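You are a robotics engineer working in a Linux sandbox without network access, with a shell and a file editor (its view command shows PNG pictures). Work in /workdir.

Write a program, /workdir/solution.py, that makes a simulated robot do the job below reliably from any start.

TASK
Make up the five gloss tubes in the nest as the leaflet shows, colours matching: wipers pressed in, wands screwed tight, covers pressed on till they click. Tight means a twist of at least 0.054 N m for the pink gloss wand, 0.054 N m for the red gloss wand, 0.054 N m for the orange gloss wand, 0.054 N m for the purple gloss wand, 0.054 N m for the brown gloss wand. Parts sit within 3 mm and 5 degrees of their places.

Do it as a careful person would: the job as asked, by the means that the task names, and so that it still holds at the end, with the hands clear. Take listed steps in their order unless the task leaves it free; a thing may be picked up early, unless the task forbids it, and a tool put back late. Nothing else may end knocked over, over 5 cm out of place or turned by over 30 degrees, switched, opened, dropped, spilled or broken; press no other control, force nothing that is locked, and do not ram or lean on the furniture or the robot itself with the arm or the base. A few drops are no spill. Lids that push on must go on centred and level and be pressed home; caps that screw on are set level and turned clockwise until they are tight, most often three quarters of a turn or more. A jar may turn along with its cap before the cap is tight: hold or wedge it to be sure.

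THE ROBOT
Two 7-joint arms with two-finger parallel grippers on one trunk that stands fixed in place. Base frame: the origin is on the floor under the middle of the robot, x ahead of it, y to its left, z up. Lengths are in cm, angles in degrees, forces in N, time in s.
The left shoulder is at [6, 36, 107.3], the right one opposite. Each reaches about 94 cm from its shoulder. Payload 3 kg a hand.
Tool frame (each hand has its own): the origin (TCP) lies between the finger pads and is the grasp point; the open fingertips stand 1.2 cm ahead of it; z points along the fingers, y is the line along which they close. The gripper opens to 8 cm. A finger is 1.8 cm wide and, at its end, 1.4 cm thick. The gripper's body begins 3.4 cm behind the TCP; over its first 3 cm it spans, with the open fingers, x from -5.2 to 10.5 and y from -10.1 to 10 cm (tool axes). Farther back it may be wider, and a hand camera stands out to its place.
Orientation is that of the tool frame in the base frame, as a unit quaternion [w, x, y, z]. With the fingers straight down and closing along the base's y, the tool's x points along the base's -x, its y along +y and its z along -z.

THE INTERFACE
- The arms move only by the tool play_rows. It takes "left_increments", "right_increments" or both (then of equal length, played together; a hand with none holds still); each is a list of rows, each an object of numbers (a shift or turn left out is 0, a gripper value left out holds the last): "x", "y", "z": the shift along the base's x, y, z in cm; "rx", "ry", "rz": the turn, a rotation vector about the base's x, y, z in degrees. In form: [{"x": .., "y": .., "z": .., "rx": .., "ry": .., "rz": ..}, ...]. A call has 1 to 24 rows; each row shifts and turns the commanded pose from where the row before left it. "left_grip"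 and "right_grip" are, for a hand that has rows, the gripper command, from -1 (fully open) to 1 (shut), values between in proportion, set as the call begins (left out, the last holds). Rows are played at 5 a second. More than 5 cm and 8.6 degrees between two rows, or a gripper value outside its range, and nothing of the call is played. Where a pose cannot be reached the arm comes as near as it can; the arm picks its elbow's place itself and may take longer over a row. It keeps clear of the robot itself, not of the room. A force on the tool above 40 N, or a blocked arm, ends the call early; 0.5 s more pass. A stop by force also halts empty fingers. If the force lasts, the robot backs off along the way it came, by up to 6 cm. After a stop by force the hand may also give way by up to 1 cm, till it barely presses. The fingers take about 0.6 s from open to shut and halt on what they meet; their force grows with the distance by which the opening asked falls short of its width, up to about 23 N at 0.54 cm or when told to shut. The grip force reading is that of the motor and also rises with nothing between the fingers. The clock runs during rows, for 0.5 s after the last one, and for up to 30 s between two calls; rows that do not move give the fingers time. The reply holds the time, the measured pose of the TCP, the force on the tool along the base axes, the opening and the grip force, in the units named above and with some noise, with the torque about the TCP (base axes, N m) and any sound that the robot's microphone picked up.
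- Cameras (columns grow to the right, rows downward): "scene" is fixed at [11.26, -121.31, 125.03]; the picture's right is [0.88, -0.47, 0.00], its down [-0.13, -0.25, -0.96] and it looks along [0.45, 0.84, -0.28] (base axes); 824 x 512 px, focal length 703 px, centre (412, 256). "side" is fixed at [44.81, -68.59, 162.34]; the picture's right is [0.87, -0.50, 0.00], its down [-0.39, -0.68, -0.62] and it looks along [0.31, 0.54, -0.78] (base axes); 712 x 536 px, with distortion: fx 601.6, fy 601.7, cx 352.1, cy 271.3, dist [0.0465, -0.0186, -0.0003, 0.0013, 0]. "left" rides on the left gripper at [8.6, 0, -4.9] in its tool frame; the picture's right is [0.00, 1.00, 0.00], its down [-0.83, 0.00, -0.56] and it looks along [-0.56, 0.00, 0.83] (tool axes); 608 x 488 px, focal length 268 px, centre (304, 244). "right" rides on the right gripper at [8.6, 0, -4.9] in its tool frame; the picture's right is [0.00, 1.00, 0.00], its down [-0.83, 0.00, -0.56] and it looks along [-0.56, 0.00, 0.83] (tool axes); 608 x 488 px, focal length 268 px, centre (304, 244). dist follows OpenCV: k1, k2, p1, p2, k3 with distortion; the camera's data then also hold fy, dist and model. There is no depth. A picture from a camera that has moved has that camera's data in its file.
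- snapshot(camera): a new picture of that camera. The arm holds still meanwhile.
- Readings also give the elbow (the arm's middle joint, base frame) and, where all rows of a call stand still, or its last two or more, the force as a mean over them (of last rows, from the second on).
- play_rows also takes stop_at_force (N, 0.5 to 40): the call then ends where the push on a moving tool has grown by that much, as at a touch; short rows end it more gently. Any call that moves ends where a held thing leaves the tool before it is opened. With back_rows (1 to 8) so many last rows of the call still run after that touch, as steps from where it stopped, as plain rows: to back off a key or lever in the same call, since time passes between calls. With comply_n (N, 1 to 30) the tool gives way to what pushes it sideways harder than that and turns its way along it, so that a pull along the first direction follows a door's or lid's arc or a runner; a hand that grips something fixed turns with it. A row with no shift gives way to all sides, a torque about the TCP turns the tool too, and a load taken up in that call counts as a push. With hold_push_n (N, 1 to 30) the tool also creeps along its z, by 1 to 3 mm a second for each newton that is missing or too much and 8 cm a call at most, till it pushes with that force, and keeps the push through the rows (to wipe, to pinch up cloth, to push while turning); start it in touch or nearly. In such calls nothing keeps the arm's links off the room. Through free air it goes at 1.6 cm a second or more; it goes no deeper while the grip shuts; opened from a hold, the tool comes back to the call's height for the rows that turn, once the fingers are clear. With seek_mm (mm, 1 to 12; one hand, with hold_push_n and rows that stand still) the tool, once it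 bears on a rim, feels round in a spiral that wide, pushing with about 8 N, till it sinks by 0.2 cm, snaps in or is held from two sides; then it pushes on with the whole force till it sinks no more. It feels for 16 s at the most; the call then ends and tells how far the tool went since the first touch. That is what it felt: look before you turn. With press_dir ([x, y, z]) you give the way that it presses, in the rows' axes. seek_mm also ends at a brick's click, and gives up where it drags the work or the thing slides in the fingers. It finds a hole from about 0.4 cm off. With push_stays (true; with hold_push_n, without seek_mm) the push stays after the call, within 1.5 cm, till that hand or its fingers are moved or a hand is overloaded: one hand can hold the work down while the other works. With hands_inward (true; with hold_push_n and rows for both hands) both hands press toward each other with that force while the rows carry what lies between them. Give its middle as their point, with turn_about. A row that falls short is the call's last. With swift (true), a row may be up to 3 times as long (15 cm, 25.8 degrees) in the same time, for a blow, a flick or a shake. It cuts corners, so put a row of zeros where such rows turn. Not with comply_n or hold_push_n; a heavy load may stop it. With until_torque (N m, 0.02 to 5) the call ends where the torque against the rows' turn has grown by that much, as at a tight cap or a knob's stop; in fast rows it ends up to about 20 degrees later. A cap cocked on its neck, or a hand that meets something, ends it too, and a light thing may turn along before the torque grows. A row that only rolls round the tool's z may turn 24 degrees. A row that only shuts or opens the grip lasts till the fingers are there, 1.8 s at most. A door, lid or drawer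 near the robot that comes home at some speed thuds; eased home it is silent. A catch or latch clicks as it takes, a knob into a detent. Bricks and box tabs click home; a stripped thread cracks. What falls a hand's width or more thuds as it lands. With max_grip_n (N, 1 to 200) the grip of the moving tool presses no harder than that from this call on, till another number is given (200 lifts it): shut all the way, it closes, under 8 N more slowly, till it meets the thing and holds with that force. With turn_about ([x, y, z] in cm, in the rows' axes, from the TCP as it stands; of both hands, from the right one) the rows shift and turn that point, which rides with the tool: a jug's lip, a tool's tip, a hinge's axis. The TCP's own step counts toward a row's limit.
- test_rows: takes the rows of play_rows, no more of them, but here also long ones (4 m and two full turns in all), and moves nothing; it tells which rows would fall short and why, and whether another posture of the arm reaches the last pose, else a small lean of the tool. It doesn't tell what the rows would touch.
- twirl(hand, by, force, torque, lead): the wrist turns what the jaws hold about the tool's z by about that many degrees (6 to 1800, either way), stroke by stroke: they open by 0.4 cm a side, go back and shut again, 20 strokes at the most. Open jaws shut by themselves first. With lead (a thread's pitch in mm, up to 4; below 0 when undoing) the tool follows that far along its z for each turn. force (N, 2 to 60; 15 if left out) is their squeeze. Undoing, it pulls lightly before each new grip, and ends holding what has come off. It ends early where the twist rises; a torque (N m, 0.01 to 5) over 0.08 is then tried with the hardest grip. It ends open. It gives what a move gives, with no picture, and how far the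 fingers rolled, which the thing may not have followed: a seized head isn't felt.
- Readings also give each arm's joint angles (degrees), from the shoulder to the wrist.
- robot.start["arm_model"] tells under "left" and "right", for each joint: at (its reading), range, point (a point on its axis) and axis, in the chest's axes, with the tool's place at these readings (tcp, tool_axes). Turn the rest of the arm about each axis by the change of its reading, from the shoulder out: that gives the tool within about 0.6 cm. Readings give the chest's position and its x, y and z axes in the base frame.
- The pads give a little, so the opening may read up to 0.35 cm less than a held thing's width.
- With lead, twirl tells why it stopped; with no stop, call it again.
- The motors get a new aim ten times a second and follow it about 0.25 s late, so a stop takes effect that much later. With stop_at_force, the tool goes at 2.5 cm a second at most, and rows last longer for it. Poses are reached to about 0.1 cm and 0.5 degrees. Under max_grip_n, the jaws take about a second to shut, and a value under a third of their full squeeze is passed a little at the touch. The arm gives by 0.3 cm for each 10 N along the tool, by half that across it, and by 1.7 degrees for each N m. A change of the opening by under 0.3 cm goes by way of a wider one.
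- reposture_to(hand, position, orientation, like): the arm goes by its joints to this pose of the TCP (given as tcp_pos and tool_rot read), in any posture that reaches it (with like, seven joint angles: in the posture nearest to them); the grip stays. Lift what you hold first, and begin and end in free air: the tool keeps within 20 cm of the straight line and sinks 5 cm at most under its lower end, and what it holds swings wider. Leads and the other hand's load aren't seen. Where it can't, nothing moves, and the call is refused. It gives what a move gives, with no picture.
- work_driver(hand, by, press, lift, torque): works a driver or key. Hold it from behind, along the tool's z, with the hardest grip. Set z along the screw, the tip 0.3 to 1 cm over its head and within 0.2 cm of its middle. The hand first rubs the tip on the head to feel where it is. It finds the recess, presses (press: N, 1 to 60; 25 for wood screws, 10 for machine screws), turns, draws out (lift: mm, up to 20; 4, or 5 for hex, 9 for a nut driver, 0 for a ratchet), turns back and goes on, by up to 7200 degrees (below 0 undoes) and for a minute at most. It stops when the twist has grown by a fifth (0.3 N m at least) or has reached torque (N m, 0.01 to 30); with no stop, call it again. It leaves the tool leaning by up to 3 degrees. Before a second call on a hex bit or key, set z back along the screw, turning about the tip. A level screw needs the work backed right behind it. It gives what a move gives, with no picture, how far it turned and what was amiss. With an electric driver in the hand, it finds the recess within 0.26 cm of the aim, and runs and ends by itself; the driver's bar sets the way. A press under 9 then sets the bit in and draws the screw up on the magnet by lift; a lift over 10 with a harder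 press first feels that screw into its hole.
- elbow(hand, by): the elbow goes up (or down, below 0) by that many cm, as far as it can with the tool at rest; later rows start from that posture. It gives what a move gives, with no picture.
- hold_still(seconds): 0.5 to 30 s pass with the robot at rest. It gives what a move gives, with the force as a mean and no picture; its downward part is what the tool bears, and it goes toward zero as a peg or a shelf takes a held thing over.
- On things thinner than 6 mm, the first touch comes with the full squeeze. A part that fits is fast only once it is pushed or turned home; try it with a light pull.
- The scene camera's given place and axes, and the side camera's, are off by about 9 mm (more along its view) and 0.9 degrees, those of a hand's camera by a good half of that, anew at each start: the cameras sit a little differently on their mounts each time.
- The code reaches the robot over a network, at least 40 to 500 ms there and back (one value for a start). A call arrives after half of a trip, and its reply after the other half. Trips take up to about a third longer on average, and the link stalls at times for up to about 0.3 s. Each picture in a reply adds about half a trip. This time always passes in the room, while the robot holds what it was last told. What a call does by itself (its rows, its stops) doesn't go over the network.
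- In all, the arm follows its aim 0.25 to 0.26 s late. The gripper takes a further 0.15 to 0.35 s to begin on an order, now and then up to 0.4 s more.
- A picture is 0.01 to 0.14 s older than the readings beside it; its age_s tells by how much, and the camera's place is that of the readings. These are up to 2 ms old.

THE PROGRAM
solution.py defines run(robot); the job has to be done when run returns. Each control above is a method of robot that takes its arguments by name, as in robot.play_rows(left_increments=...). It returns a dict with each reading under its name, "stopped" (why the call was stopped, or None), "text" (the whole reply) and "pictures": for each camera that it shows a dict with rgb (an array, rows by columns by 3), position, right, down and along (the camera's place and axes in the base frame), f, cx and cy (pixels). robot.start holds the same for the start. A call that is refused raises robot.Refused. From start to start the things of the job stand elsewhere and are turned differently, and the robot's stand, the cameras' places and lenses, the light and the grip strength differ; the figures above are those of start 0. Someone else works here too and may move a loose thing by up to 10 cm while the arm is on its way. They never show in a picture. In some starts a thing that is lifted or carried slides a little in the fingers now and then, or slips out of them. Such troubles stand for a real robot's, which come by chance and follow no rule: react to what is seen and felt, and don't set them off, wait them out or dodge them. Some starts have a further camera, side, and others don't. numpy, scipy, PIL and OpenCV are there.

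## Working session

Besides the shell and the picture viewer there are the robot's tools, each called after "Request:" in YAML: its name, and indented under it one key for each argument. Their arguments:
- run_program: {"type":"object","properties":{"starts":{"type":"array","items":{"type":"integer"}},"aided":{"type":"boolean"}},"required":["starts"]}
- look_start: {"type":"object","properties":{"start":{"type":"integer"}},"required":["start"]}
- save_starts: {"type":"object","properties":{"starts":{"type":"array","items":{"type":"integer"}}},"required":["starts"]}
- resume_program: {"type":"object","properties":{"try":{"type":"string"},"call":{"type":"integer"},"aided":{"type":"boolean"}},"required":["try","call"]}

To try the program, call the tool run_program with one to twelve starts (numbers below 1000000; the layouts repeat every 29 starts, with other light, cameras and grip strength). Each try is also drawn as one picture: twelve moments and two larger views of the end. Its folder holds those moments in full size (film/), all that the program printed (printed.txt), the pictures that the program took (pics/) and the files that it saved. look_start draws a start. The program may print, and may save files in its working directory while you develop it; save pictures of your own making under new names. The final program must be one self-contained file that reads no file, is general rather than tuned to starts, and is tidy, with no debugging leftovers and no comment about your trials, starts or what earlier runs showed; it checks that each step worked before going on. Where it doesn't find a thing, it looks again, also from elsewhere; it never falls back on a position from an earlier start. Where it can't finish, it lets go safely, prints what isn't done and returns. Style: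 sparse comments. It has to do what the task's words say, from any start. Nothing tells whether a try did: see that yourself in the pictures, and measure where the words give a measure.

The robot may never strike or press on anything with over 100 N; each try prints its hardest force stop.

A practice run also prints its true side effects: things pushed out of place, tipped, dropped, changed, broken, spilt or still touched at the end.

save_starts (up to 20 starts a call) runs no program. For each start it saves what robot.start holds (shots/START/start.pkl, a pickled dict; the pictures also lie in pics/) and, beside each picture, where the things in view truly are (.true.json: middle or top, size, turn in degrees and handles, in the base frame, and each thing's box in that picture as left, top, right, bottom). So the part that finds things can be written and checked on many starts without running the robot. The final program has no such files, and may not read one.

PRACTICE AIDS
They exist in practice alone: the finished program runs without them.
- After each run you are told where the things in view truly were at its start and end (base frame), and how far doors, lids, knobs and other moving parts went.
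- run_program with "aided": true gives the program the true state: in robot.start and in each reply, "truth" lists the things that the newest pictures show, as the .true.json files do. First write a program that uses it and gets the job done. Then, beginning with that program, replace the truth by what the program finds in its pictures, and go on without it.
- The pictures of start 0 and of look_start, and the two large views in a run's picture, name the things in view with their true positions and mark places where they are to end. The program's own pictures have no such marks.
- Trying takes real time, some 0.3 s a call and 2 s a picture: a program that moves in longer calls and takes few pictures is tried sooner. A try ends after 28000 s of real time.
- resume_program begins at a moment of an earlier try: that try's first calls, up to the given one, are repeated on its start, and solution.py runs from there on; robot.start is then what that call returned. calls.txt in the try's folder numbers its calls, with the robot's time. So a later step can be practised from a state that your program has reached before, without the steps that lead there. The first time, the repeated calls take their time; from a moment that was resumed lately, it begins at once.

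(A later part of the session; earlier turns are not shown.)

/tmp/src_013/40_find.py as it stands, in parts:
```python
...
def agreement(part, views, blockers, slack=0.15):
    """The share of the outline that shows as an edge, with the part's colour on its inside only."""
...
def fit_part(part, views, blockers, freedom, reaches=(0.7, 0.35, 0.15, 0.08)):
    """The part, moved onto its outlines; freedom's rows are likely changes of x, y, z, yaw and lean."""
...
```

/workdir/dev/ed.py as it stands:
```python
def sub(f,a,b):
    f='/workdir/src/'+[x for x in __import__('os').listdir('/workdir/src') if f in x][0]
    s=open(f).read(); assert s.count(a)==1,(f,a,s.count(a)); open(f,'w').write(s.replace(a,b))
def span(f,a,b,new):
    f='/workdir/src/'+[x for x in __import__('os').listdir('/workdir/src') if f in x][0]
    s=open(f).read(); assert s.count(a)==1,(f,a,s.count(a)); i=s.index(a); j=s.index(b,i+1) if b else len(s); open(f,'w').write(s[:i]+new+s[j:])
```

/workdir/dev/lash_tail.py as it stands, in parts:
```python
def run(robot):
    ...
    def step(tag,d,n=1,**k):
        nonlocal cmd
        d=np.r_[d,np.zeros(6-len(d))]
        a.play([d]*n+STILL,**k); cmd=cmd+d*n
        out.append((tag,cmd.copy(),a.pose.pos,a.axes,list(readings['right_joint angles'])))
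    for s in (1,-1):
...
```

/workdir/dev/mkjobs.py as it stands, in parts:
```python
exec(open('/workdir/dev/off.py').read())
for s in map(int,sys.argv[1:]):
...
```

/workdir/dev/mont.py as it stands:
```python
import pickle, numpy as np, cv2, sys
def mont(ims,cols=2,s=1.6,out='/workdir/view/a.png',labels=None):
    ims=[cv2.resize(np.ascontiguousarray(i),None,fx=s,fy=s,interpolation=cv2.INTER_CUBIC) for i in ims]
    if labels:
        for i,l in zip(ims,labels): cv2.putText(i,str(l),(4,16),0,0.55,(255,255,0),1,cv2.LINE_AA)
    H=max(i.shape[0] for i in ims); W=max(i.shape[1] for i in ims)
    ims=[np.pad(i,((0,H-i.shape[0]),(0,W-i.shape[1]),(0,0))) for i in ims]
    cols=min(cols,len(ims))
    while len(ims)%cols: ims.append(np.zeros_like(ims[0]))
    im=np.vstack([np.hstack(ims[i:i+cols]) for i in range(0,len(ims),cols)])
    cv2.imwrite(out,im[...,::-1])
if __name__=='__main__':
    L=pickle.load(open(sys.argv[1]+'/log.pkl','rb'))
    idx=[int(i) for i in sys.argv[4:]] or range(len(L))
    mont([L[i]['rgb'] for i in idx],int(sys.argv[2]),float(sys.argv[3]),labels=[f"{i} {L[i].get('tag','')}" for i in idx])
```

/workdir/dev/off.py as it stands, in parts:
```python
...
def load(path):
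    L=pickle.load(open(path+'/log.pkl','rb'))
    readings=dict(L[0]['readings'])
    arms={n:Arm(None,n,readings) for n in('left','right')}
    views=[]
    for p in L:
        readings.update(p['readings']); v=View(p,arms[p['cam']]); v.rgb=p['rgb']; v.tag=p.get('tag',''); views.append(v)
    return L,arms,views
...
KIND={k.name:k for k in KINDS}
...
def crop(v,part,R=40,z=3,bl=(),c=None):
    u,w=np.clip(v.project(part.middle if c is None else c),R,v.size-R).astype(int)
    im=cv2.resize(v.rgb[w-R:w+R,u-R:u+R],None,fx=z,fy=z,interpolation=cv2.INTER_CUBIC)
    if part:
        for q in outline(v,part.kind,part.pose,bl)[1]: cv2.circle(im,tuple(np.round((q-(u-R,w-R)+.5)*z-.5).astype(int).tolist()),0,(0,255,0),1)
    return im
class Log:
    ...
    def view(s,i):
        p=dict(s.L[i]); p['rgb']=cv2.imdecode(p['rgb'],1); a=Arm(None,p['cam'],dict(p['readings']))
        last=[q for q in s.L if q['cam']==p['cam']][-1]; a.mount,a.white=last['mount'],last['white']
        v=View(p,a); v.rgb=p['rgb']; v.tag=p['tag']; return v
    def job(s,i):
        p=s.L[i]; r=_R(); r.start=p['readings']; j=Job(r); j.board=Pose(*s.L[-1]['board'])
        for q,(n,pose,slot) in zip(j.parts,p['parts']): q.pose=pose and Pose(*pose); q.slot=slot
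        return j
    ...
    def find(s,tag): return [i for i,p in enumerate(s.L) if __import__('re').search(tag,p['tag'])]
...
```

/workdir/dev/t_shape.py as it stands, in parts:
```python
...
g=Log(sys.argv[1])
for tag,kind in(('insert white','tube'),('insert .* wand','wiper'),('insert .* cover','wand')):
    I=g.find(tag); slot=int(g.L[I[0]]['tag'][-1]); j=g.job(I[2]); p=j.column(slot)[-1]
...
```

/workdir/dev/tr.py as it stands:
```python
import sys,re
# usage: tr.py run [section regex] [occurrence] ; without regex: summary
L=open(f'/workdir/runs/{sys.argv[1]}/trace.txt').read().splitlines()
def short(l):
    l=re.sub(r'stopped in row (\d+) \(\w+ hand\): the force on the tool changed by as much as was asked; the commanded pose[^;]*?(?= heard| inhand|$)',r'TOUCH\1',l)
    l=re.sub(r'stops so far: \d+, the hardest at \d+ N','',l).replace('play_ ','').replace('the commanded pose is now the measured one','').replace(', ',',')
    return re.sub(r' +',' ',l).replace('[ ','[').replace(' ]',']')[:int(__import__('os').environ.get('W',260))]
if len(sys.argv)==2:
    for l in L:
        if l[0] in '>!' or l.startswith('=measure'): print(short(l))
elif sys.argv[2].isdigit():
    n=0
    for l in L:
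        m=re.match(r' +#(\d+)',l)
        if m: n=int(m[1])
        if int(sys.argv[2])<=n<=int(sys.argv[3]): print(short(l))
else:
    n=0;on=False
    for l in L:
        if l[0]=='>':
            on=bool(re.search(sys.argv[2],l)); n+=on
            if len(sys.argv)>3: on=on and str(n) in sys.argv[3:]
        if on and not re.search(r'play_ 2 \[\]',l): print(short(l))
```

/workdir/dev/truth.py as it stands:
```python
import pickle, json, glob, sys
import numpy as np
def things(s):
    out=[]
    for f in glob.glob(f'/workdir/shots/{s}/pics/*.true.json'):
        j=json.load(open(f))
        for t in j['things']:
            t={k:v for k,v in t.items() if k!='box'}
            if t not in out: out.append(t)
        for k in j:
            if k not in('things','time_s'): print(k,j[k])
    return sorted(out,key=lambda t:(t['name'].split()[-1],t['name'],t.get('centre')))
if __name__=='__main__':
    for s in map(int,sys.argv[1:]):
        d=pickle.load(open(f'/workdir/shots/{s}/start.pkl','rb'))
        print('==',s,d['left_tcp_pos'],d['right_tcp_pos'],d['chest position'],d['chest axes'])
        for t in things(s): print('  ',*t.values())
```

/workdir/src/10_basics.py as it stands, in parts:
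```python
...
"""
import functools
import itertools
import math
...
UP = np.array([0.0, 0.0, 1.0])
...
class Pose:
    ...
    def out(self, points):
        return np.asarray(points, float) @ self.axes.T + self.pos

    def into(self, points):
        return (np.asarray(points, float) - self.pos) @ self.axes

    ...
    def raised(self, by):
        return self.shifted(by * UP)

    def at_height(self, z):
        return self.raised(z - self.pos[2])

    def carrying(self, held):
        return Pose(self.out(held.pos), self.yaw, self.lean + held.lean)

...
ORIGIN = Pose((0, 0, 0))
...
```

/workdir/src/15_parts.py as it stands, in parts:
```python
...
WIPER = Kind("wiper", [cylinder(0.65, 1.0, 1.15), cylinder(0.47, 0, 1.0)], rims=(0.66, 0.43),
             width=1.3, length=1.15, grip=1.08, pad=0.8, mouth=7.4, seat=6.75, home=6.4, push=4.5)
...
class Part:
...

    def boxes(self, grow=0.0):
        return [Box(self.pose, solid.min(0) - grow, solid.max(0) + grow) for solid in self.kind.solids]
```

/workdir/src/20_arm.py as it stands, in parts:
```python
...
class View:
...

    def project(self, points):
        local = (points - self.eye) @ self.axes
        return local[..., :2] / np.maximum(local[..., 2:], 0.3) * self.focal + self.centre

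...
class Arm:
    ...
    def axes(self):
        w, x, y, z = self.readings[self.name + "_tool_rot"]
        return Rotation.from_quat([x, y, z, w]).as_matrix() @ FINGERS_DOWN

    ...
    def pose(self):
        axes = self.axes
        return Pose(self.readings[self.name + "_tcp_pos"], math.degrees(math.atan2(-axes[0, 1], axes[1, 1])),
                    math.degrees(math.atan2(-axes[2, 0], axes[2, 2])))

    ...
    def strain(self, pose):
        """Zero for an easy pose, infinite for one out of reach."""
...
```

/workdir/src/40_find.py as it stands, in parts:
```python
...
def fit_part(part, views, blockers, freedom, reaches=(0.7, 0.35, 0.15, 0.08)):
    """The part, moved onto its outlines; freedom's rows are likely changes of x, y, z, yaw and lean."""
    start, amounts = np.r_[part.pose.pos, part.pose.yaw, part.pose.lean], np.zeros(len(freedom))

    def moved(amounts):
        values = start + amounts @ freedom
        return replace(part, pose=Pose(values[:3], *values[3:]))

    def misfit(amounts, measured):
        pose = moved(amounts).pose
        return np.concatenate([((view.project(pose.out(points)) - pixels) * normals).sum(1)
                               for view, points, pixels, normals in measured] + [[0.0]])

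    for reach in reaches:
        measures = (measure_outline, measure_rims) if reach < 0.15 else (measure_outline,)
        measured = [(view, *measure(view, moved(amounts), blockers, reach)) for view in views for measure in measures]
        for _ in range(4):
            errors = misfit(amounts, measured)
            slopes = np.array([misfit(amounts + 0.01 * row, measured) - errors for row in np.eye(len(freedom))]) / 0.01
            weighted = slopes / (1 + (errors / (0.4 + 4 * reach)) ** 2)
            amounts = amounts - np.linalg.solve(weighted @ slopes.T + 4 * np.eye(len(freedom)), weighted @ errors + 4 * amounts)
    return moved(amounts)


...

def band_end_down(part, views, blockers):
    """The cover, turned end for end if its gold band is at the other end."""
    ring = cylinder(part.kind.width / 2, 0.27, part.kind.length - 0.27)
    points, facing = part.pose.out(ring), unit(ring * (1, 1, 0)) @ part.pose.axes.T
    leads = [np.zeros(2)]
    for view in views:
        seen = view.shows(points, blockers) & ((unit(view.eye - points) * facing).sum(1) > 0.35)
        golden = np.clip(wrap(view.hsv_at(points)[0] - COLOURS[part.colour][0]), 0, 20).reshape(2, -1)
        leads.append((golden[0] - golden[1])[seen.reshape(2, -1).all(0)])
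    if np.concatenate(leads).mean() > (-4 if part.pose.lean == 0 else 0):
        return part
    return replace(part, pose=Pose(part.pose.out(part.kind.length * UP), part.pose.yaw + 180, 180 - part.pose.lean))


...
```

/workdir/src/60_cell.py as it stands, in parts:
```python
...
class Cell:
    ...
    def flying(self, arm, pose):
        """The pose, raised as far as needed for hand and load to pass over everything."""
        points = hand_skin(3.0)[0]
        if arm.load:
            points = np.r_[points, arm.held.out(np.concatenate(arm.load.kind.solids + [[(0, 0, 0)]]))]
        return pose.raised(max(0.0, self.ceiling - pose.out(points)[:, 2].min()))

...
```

```bash
cd /workdir && sed -i "s/^L=open(\(.*\)).read().splitlines()/L=[l for l in open(\1).read().splitlines() if l]/" dev/tr.py && W=200 python dev/tr.py 017_start82 | grep -e "cover" -e "orange wand" | grep -v press | tail -26; W=520 python dev/tr.py 017_start82 put_down | tail -32 | grep  test | head -7 | cut -c1-150; W=600 python dev/tr.py 017_start86 "pick orange cover" 1 | sed -n '1,3p;$p'; cat runs/017*/trace.txt | grep -o "(row [0-9]*: [^;]*" | sed 's/(row [0-9]*: //' | sort | uniq -c; grep -c "test " runs/017*/trace.txt | tr '\n' ' '; grep -h "^>pick.*cost [0-9][0-9]\." runs/01[57]*/trace.txt | tr -s ' '
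```

```text
=measure red cover True agree 0.93 at [59.95 -38.78 75.88] 0.0 0.0 moved [-0.04 0.01 -0.] 0.0 err [-0.05 0.02 -0.02]
>insert red cover 1 right cost 0.1 from [59.99 -38.79 78.18] 75 0 to [62.46 -1.04 85.28] 75 0
>pick pink cover right cost 3.8 from [69.54 -16.58 78.64] 135 0 to [62.35 3.58 85.73] 75 0
=measure pink cover True agree 0.85 at [69.28 -16.29 75.89] 0.0 0.0 moved [0.02 0.01 0.] 0.0 err [-0.02 0.01 -0.01]
>insert pink cover 0 right cost 3.8 from [69.54 -16.58 78.64] 135 0 to [62.35 3.58 85.73] 75 0
>pick orange cover right cost 13.7 from [43.15 -42.71 76.86] 408 -36 to [61.71 -6.04 85.16] 180 53
=measure orange cover True agree 0.88 at [44.46 -41.22 76.09] 407.9 -87.5 moved [-0.14 -0.1 0.02] 0.3 err [0.02 -0.08 0.06]
>insert orange cover 2 right cost 13.7 from [43.15 -42.71 76.86] 408 -36 to [61.71 -6.04 85.16] 180 53
=measure orange wand False agree 0.00 at [62.47 -6.04 77.38] 0.0 0.0 moved [0. 0. 0.] 0.0 err [-0.03 -0.04 -0.02]
!sight 2: the orange wand is not to be seen in its place
!insert orange cover 2: the orange wand is not to be seen in its place
>recover 
>plan_stopover purple cover 3 
>pick purple cover right cost 4.2 from [48.42 -20.91 77.78] 445 10 to [48.79 -10.05 77.67] 360 10
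=measure purple cover True agree 0.89 at [48.63 -18.51 77.07] 265.3 89.6 moved [0.01 0.02 -0.01] 0.2 
>pick purple cover left cost 11.8 from [48.89 -10.05 77.7] 540 45 to [62.1 -10.39 85.26] 300 -45
=measure purple cover True agree 0.82 at [51.24 -10.06 76.98] 359.8 -90.4 moved [0.07 -0.02 0.02] -0.2 
>insert purple cover 3 left cost 11.8 from [48.89 -10.05 77.7] 540 45 to [62.1 -10.39 85.26] 300 -45
>pick orange cover right cost 14.4 from [43.01 -42.82 76.94] 408 -36 to [61.71 -6.04 85.17] 180 52
=measure orange cover True agree 0.86 at [44.41 -41.09 76.06] 407.3 -88.0 moved [-0.05 0.13 -0.03] -0.7 err [-0.04 -0.04 0.02]
>insert orange cover 2 right cost 14.4 from [43.01 -42.82 76.94] 408 -36 to [61.71 -6.04 85.17] 180 52
=measure orange wand False agree 0.08 at [62.47 -6.04 77.38] 0.0 0.0 moved [0. 0. 0.] 0.0 err [-0.03 -0.04 -0.02]
!sight 2: the orange wand is not to be seen in its place
!insert orange cover 2: the orange wand is not to be seen in its place
>recover 
!recover : a part could not be put back
>pick orange cover right cost 3.7 from [34.72 -44.07 77.62] 300 10 to [52.65 -5.49 85.64] 75 10
 #756 t1379.5 r 21 [0.23750000000000004] [38.21 -50.1 88.86] -60.0 9.6 F[-0.2,0.0,-0.1] T0.0 o3.01 
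 #757 pic 124
!pick orange cover: the right arm has no way there
    161 the arm would meet the other arm
      1 the arm would meet the robot's body
runs/017_start58/trace.txt:0 runs/017_start59/trace.txt:0 runs/017_start63/trace.txt:0 runs/017_start67/trace.txt:0 runs/017_start69/trace.txt:0 runs/017_start72/trace.txt:0 runs/017_start76/trace.txt:0 runs/017_start78/trace.txt:0 runs/017_start80/trace.txt:0 runs/017_start81/trace.txt:0 runs/017_start82/trace.txt:0 runs/017_start86/trace.txt:162 >pick pink tube right cost 13.9 from [40.5 -1.01 77.58] 495 45 to [51.72 4.03 81.71] 0 -45
>pick pink tube right cost 12.2 from [53.51 1.03 77.62] 135 45 to [66.74 -0.93 81.75] 0 -45
>pick orange tube left cost 11.8 from [43.56 -8. 77.59] -135 45 to [ 56.79 -11.04 81.73] -0 -45
>pick pink tube left cost 12.8 from [53.01 -1.99 77.63] 540 54 to [67.5 -5.29 81.92] 270 -36
>pick pink cover right cost 15.2 from [ 90.59 -42.12 76.7 ] 184 28 to [ 59.05 -18.96 77.67] 360 29
>pick pink cover left cost 11.4 from [ 58.91 -18.96 77.65] 540 45 to [72.28 -0.23 85.21] 285 -45
>pick brown cover left cost 13.1 from [ 42.23 -36.6 76.73] 181 45 to [ 61.76 -15.98 85.18] -0 -46
>pick brown cover right cost 12.1 from [ 40.73 -53.39 76.73] 269 45 to [ 53.18 -26.38 85.18] 150 -47
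>pick brown cover right cost 12.7 from [ 45.77 -33.23 76.73] 271 45 to [53.17 -6.32 85.22] 150 -47
>pick orange tube left cost 12.0 from [54.07 42.42 76.69] 65 45 to [66.74 -0.98 81.74] 0 -45
>pick orange tube left cost 11.8 from [43.54 -3.95 77.63] -135 45 to [ 56.77 -10.99 81.76] -0 -45
>pick purple cover right cost 11.5 from [44.11 -2.57 77.7 ] 135 45 to [ 56.76 -15.99 85.26] -0 -45
>pick orange cover left cost 11.6 from [44.11 -3.38 77.7 ] 225 45 to [ 57.14 -10.35 85.26] 300 -45
>pick pink tube left cost 12.8 from [52.96 -1.97 77.56] 540 54 to [67.46 -5.25 81.85] 270 -36
>pick purple cover left cost 12.2 from [ 47.13 -31.72 76.77] 180 54 to [ 67.13 -20.34 85.34] 300 -36
>pick brown cover right cost 11.6 from [ 54.08 -23.56 77.67] 135 45 to [ 66.84 -26.32 85.23] 30 -45
>pick brown cover right cost 12.0 from [ 46.87 -38.29 76.88] 270 45 to [ 61.78 -11.04 85.27] -0 -46
>pick purple cover right cost 12.1 from [ 53.06 -38.58 76.77] 272 45 to [66.75 -5.97 85.2 ] 0 -47
>pick orange cover right cost 12.9 from [ 43.15 -42.67 76.85] 407 -36 to [61.7 -6.04 85.14] 180 54
>pick orange cover right cost 13.7 from [ 43.15 -42.71 76.86] 408 -36 to [61.71 -6.04 85.16] 180 53
>pick purple cover left cost 11.8 from [ 48.89 -10.05 77.7 ] 540 45 to [ 62.1 -10.39 85.26] 300 -45
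>pick orange cover right cost 14.4 from [ 43.01 -42.82 76.94] 408 -36 to [61.71 -6.04 85.17] 180 52
>pick pink cover left cost 11.3 from [ 32.25 -30.83 76.83] 180 45 to [52.33 4.74 85.25] 285 -45
>pick pink cover left cost 11.3 from [ 32.25 -30.83 76.83] 180 45 to [52.33 4.74 85.25] 285 -45
>pick pink cover left cost 11.3 from [ 32.25 -30.83 76.83] 180 45 to [52.33 4.74 85.25] 285 -45
>pick pink cover left cost 11.3 from [ 32.25 -30.83 76.83] 180 45 to [52.33 4.74 85.25] 285 -45
```

```bash
cd /workdir && W=600 python dev/tr.py 017_start86 "pick orange cover" | cut -c1-330 | head -12; cat > /tmp/a.py <<'E'
exec(open('/workdir/dev/off.py').read())
g=Log('017_start86'); j=g.job(124); arm=j.arms[1]
t=Pose((34.72,-44.07,77.62),300,10); h=j.flying(arm,t); print(h.pos,arm.strain(t),arm.strain(h),arm.strain(t.at_height(j.ceiling+3.4)),[round(arm.strain(t.raised(z)),2) for z in range(14)])
print(g.L[124]['readings']['right_joint angles'])
g=Log('017_start82'); I=g.find('insert orange cover'); j=g.job(I[-1]); arm=j.arms[1]
print(g.L[I[-1]]['held'])
mont([g.view(i).rgb for i in I[:2]],2,1)
E
python /tmp/a.py
```

```text
>pick orange cover right cost 3.7 from [34.72 -44.07 77.62] 300 10 to [52.65 -5.49 85.64] 75 10
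 #756 t1379.5 r 21 [0.23750000000000004] [38.21 -50.1 88.86] -60.0 9.6 F[-0.2,0.0,-0.1] T0.0 o3.01 
 #757 pic 124
!pick orange cover: the right arm has no way there
>pick orange cover right cost 3.7 from [34.72 -44.07 77.62] 300 10 to [52.65 -5.49 85.64] 75 10
 #843 t1460.6 l 24 [] [47.53 4.11 91.98] -75.6 0.0 F[-0.1,-0.4,1.0] T-0.03 o2.99 
 #844 t1465.8 l 23 [] [38. 50.08 110.5] -20.0 0.1 F[-0.3,0.0,-0.4] T-0.02 o2.99 
 #846 t1470.0 r 15 [0.23750000000000004] [38.11 -50.11 88.81] -60.0 10.0 F[0.5,-0.9,-0.3] T-0.01 o3.02 
 #847 pic 132
!pick orange cover: the right arm has no way there
>pick orange cover right cost 3.7 from [34.72 -44.07 77.62] 300 10 to [52.65 -5.49 85.64] 75 10
 #901 t1501.2 l 24 [] [47.55 4.13 91.91] -75.5 -0.3 F[0.1,-0.7,-0.8] T-0.01 o2.99 
[ 34.72 -44.07  88.8 ] 1.0606682367426212 inf 1.140884732756881 [1.06, 1.09, 1.12, 1.14, 1.16, inf, inf, inf, inf, inf, inf, inf, 1.16, 1.15]
[4.4, -10.7, -31.4, 159.5, -0.2, 37.6, 34.1]
('orange cover', array([ 1.25,  0.  , -1.9 ]), -51.591297701791135)
```

View /workdir/view/a.png

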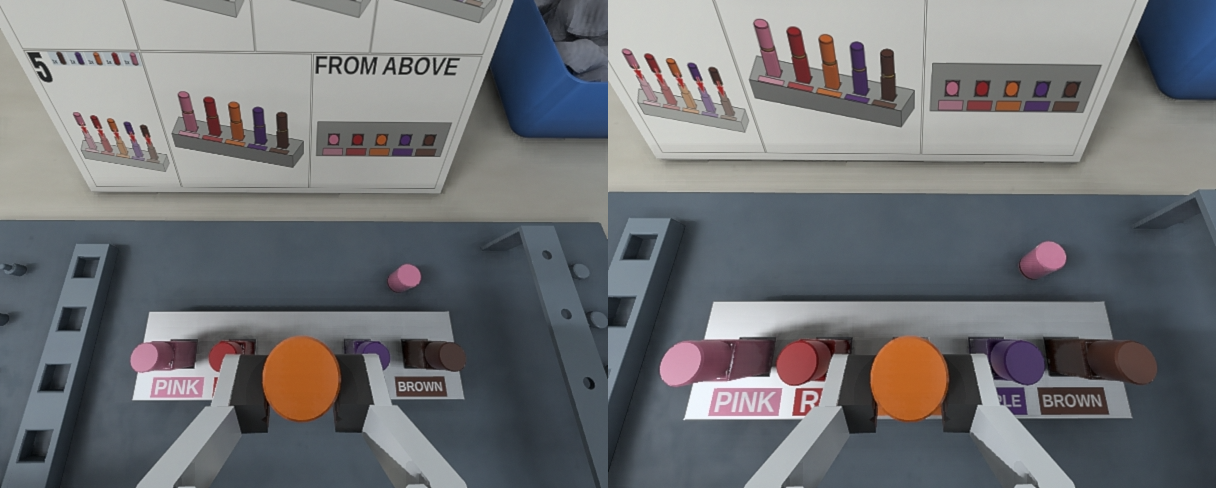

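```bash
cd /workdir && grep -h "^=sight" runs/01[57]*/trace.txt | tr -d '[]' | awk '{m=sqrt($2*$2+$3*$3); print m}' | sort -n | awk '{a[NR]=$1} END{print a[int(NR/2)],a[int(NR*.9)],a[int(NR*.99)],a[NR]}'; cat > /tmp/a.py <<'E'
exec(open('/workdir/dev/off.py').read())
g=Log('017_start72'); ims=[]
I=[89,91]+[g.find(t)[k] for t,k in(('insert .* tube',1),('insert .* tube',3),('insert white',1),('insert .* wand',1),('insert pink wand',1),('insert .* cover',1))]
for i in I:
    v=g.view(i); n,pos,lean=g.L[i]['held']; p=Part(KIND[n.split()[1]],n.split()[0],v.tool.carrying(Pose(pos,0,lean)))
    ims.append(crop(v,p,105,1.5,(),p.pose.out(UP*p.kind.length*.7)))
mont(ims,4,1)
E
python /tmp/a.py
```

```text
0.0223607 0.0412311 0.067082 0.100499
```

View /workdir/view/a.png

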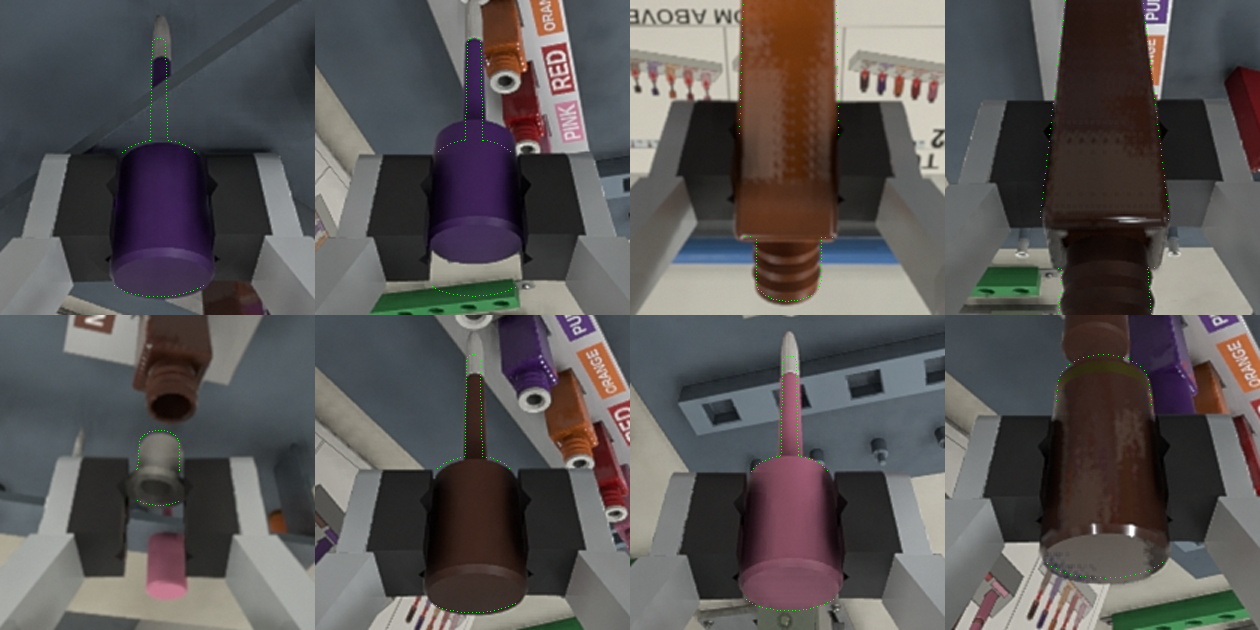

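```bash
cd /workdir && python - <<'E'
exec(open('/workdir/dev/ed.py').read())
sub('basics',"import functools\n","import copy\nimport functools\n")
sub('arm',"    def project(self, points):",'''    def from_hand(self):
        """The same picture, with the tool's frame as the world."""
        view = copy.copy(self)
        view.eye, view.axes, view.tool = self.tool.into(self.eye), self.tool.axes.T @ self.axes, ORIGIN
        return view

    def project(self, points):''')
sub('parts',"    def boxes(self",'''    def centred(self, middle, yaw, lean):
        return replace(self, pose=Pose(Pose(middle, yaw, lean).out(-self.kind.middle), yaw, lean))

    def boxes(self''')
sub('find',"start, amounts = np.r_[part.pose.pos,","start, amounts = np.r_[part.middle,")
sub('find',"return replace(part, pose=Pose(values[:3], *values[3:]))","return part.centred(values[:3], *values[3:])")
sub('find',"def band_end_down(",'''def pose_in_hand(part, held, views):
    """Where the part now is in the fingers; the given pose, unless it has clearly slid."""
    views, expected = [view.from_hand() for view in views], replace(part, pose=held)
    freedom = np.diag([0.4, 0.05, 0.6, 0.0, 15.0])[[0, 1, 2, 4]]
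    guesses = [expected.centred(expected.middle + (x, 0, z), 0, held.lean + lean)
               for x in (0, -0.4, 0.4) for z in (0, 0.4, -0.4, -0.8, -1.2) for lean in (0, -12, 12, -25, 25, -45, 45)]
    guesses.sort(key=lambda guess: -agreement(guess, views, (), 0.2))
    fits = [fit_part(guess, views, (), freedom, (0.3, 0.15, 0.08, 0.05)) for guess in [expected] + guesses[:2]]
    best = max(fits, key=lambda fit: agreement(fit, views, (), 0.05))
    return best.pose, agreement(best, views, (), 0.05), agreement(expected, views, (), 0.05)


def band_end_down(''')
E
cat > dev/t_hand.py <<'E'
exec(open('/workdir/dev/off.py').read())
import collections
rng=np.random.default_rng(0); D=collections.defaultdict(list); ims=[];lab=[]
for run in sys.argv[2:]:
    g=Log(run); I=g.find('^insert')
    for i in I:
        if i+1 not in I or g.L[i]['tag']!=g.L[i+1]['tag']: continue
        vs=[g.view(i),g.view(i+1)]; n,pos,lean=g.L[i]['held']; p=Part(KIND[n.split()[1]],n.split()[0],Pose(pos,0,lean))
        for mode in('same','slid'):
            h=p.pose if mode=='same' else p.centred(p.middle+p.pose.axes[:,2]*rng.uniform(.2,.8)*(.4 if p.kind is WIPER else 1)+(rng.normal()*.1,0,0),0,lean+rng.normal()*5).pose
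            t=time.time(); f,a,b=pose_in_hand(p,h,vs); e=p.pose.into(f.pos)
            D[p.kind.name,mode].append((e[0],e[2],f.lean-lean,a,a-b,time.time()-t))
            if abs(e[0])>.25 and len(ims)<12: ims.append(crop(vs[1].from_hand(),replace(p,pose=f),105,1.4,(),p.pose.out(UP*p.kind.length*.6))); lab.append(f'{run[9:]} {i} {mode} {e[0]:.2f} {a:.2f} {b:.2f}')
for k in sorted(D): A=np.array(D[k]); print(*k,len(A),*[f'{n} {np.percentile(A[:,c],[0,10,50,90,100])}' for c,n in((0,'x'),(1,'z'),(3,'agree'),(4,'gain'))],round(A[:,5].mean(),2))
if ims: mont(ims,4,1,'/workdir/view/'+sys.argv[1]+'.png',lab)
E
(python dev/t_hand.py a 017_start{58,72,76} > /tmp/p1.txt & python dev/t_hand.py b 017_start{59,78,81} >/tmp/p2.txt; wait); cat /tmp/p1.txt /tmp/p2.txt | tr -s ' '
```

```text
cover same 15 x [-0.05 -0.03 0.14 0.77 0.85] z [-0.25 -0.21 0.05 0.12 0.16] agree [0.59 0.61 0.72 0.81 0.82] gain [-0.07 -0.03 0.16 0.54 0.59] 0.15
cover slid 15 x [-0.27 -0. 0.58 0.72 1.27] z [-0.32 -0.28 0.09 0.29 0.66] agree [0.43 0.49 0.7 0.81 0.81] gain [0.24 0.28 0.57 0.65 0.72] 0.13
tube same 15 x [-0.09 -0.01 0.04 0.17 0.34] z [-0.3 -0.03 0.03 0.06 0.07] agree [0.67 0.71 0.75 0.79 0.83] gain [0. 0.05 0.14 0.28 0.44] 0.25
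tube slid 15 x [-0.1 -0.01 0.04 0.09 0.23] z [-0.01 -0.01 0.03 0.06 0.07] agree [0.66 0.68 0.75 0.78 0.83] gain [0.2 0.24 0.3 0.42 0.46] 0.23
wand same 15 x [-2.19 -0.3 0.79 0.88 0.95] z [-0.55 -0.02 0.04 0.08 0.59] agree [0.5 0.57 0.62 0.7 0.76] gain [-0.01 -0.01 0.07 0.14 0.3 ] 0.24
wand slid 15 x [-3.03 -0.33 0.79 0.94 1.61] z [-0.55 -0.02 0.04 0.35 0.97] agree [0.49 0.57 0.64 0.68 0.76] gain [0.22 0.26 0.35 0.43 0.45] 0.22
wiper same 15 x [-1.14 -0.6 0.04 0.47 2.09] z [-1.03 -0.27 0.03 0.48 0.94] agree [0.23 0.24 0.42 0.53 0.68] gain [0.06 0.07 0.09 0.35 0.44] 0.18
wiper slid 15 x [-1.09 -0.4 0.02 0.45 2.14] z [-1.06 -0.37 0.04 0.41 0.9 ] agree [0.24 0.25 0.41 0.53 0.67] gain [0.01 0.04 0.14 0.32 0.45] 0.18
cover same 15 x [-0.92 -0.11 0.07 0.72 0.77] z [-0.28 -0.22 0.05 0.36 1.33] agree [0.4 0.49 0.72 0.79 0.8 ] gain [-0.15 -0.03 0.1 0.41 0.53] 0.15
cover slid 15 x [-0.02 0.03 0.57 0.99 1.31] z [-0.28 -0.22 0.06 0.34 0.62] agree [0.52 0.56 0.73 0.79 0.82] gain [0.18 0.24 0.55 0.73 0.83] 0.13
tube same 15 x [-0.14 -0.01 0.03 0.25 0.42] z [-0.38 -0.22 -0. 0.06 0.07] agree [0.62 0.67 0.77 0.81 0.86] gain [-0.02 -0.02 0.03 0.23 0.34] 0.24
tube slid 15 x [-0.13 -0.01 0.03 0.12 0.44] z [-0.34 -0.06 0. 0.07 0.07] agree [0.63 0.67 0.73 0.81 0.86] gain [0.06 0.17 0.29 0.4 0.52] 0.22
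wand same 15 x [-0.61 -0.17 0.81 0.91 0.93] z [-0.02 -0.01 0.01 0.05 0.11] agree [0.54 0.57 0.67 0.79 0.82] gain [-0.01 -0. 0.04 0.09 0.15] 0.23
wand slid 15 x [-0.36 0.78 0.85 0.92 0.93] z [-0.02 0. 0.02 0.05 0.06] agree [0.55 0.56 0.67 0.79 0.82] gain [0.2 0.25 0.33 0.42 0.43] 0.22
wiper same 15 x [-0.3 -0.29 0.03 0.15 0.98] z [-1.05 -0.52 0.04 0.15 0.39] agree [0.25 0.27 0.41 0.49 0.58] gain [0.01 0.03 0.08 0.23 0.24] 0.18
wiper slid 15 x [-0.46 -0.23 0.04 0.76 0.95] z [-0.78 -0.66 0.03 0.14 0.46] agree [0.25 0.29 0.4 0.48 0.6 ] gain [0. 0.03 0.23 0.35 0.43] 0.17
```

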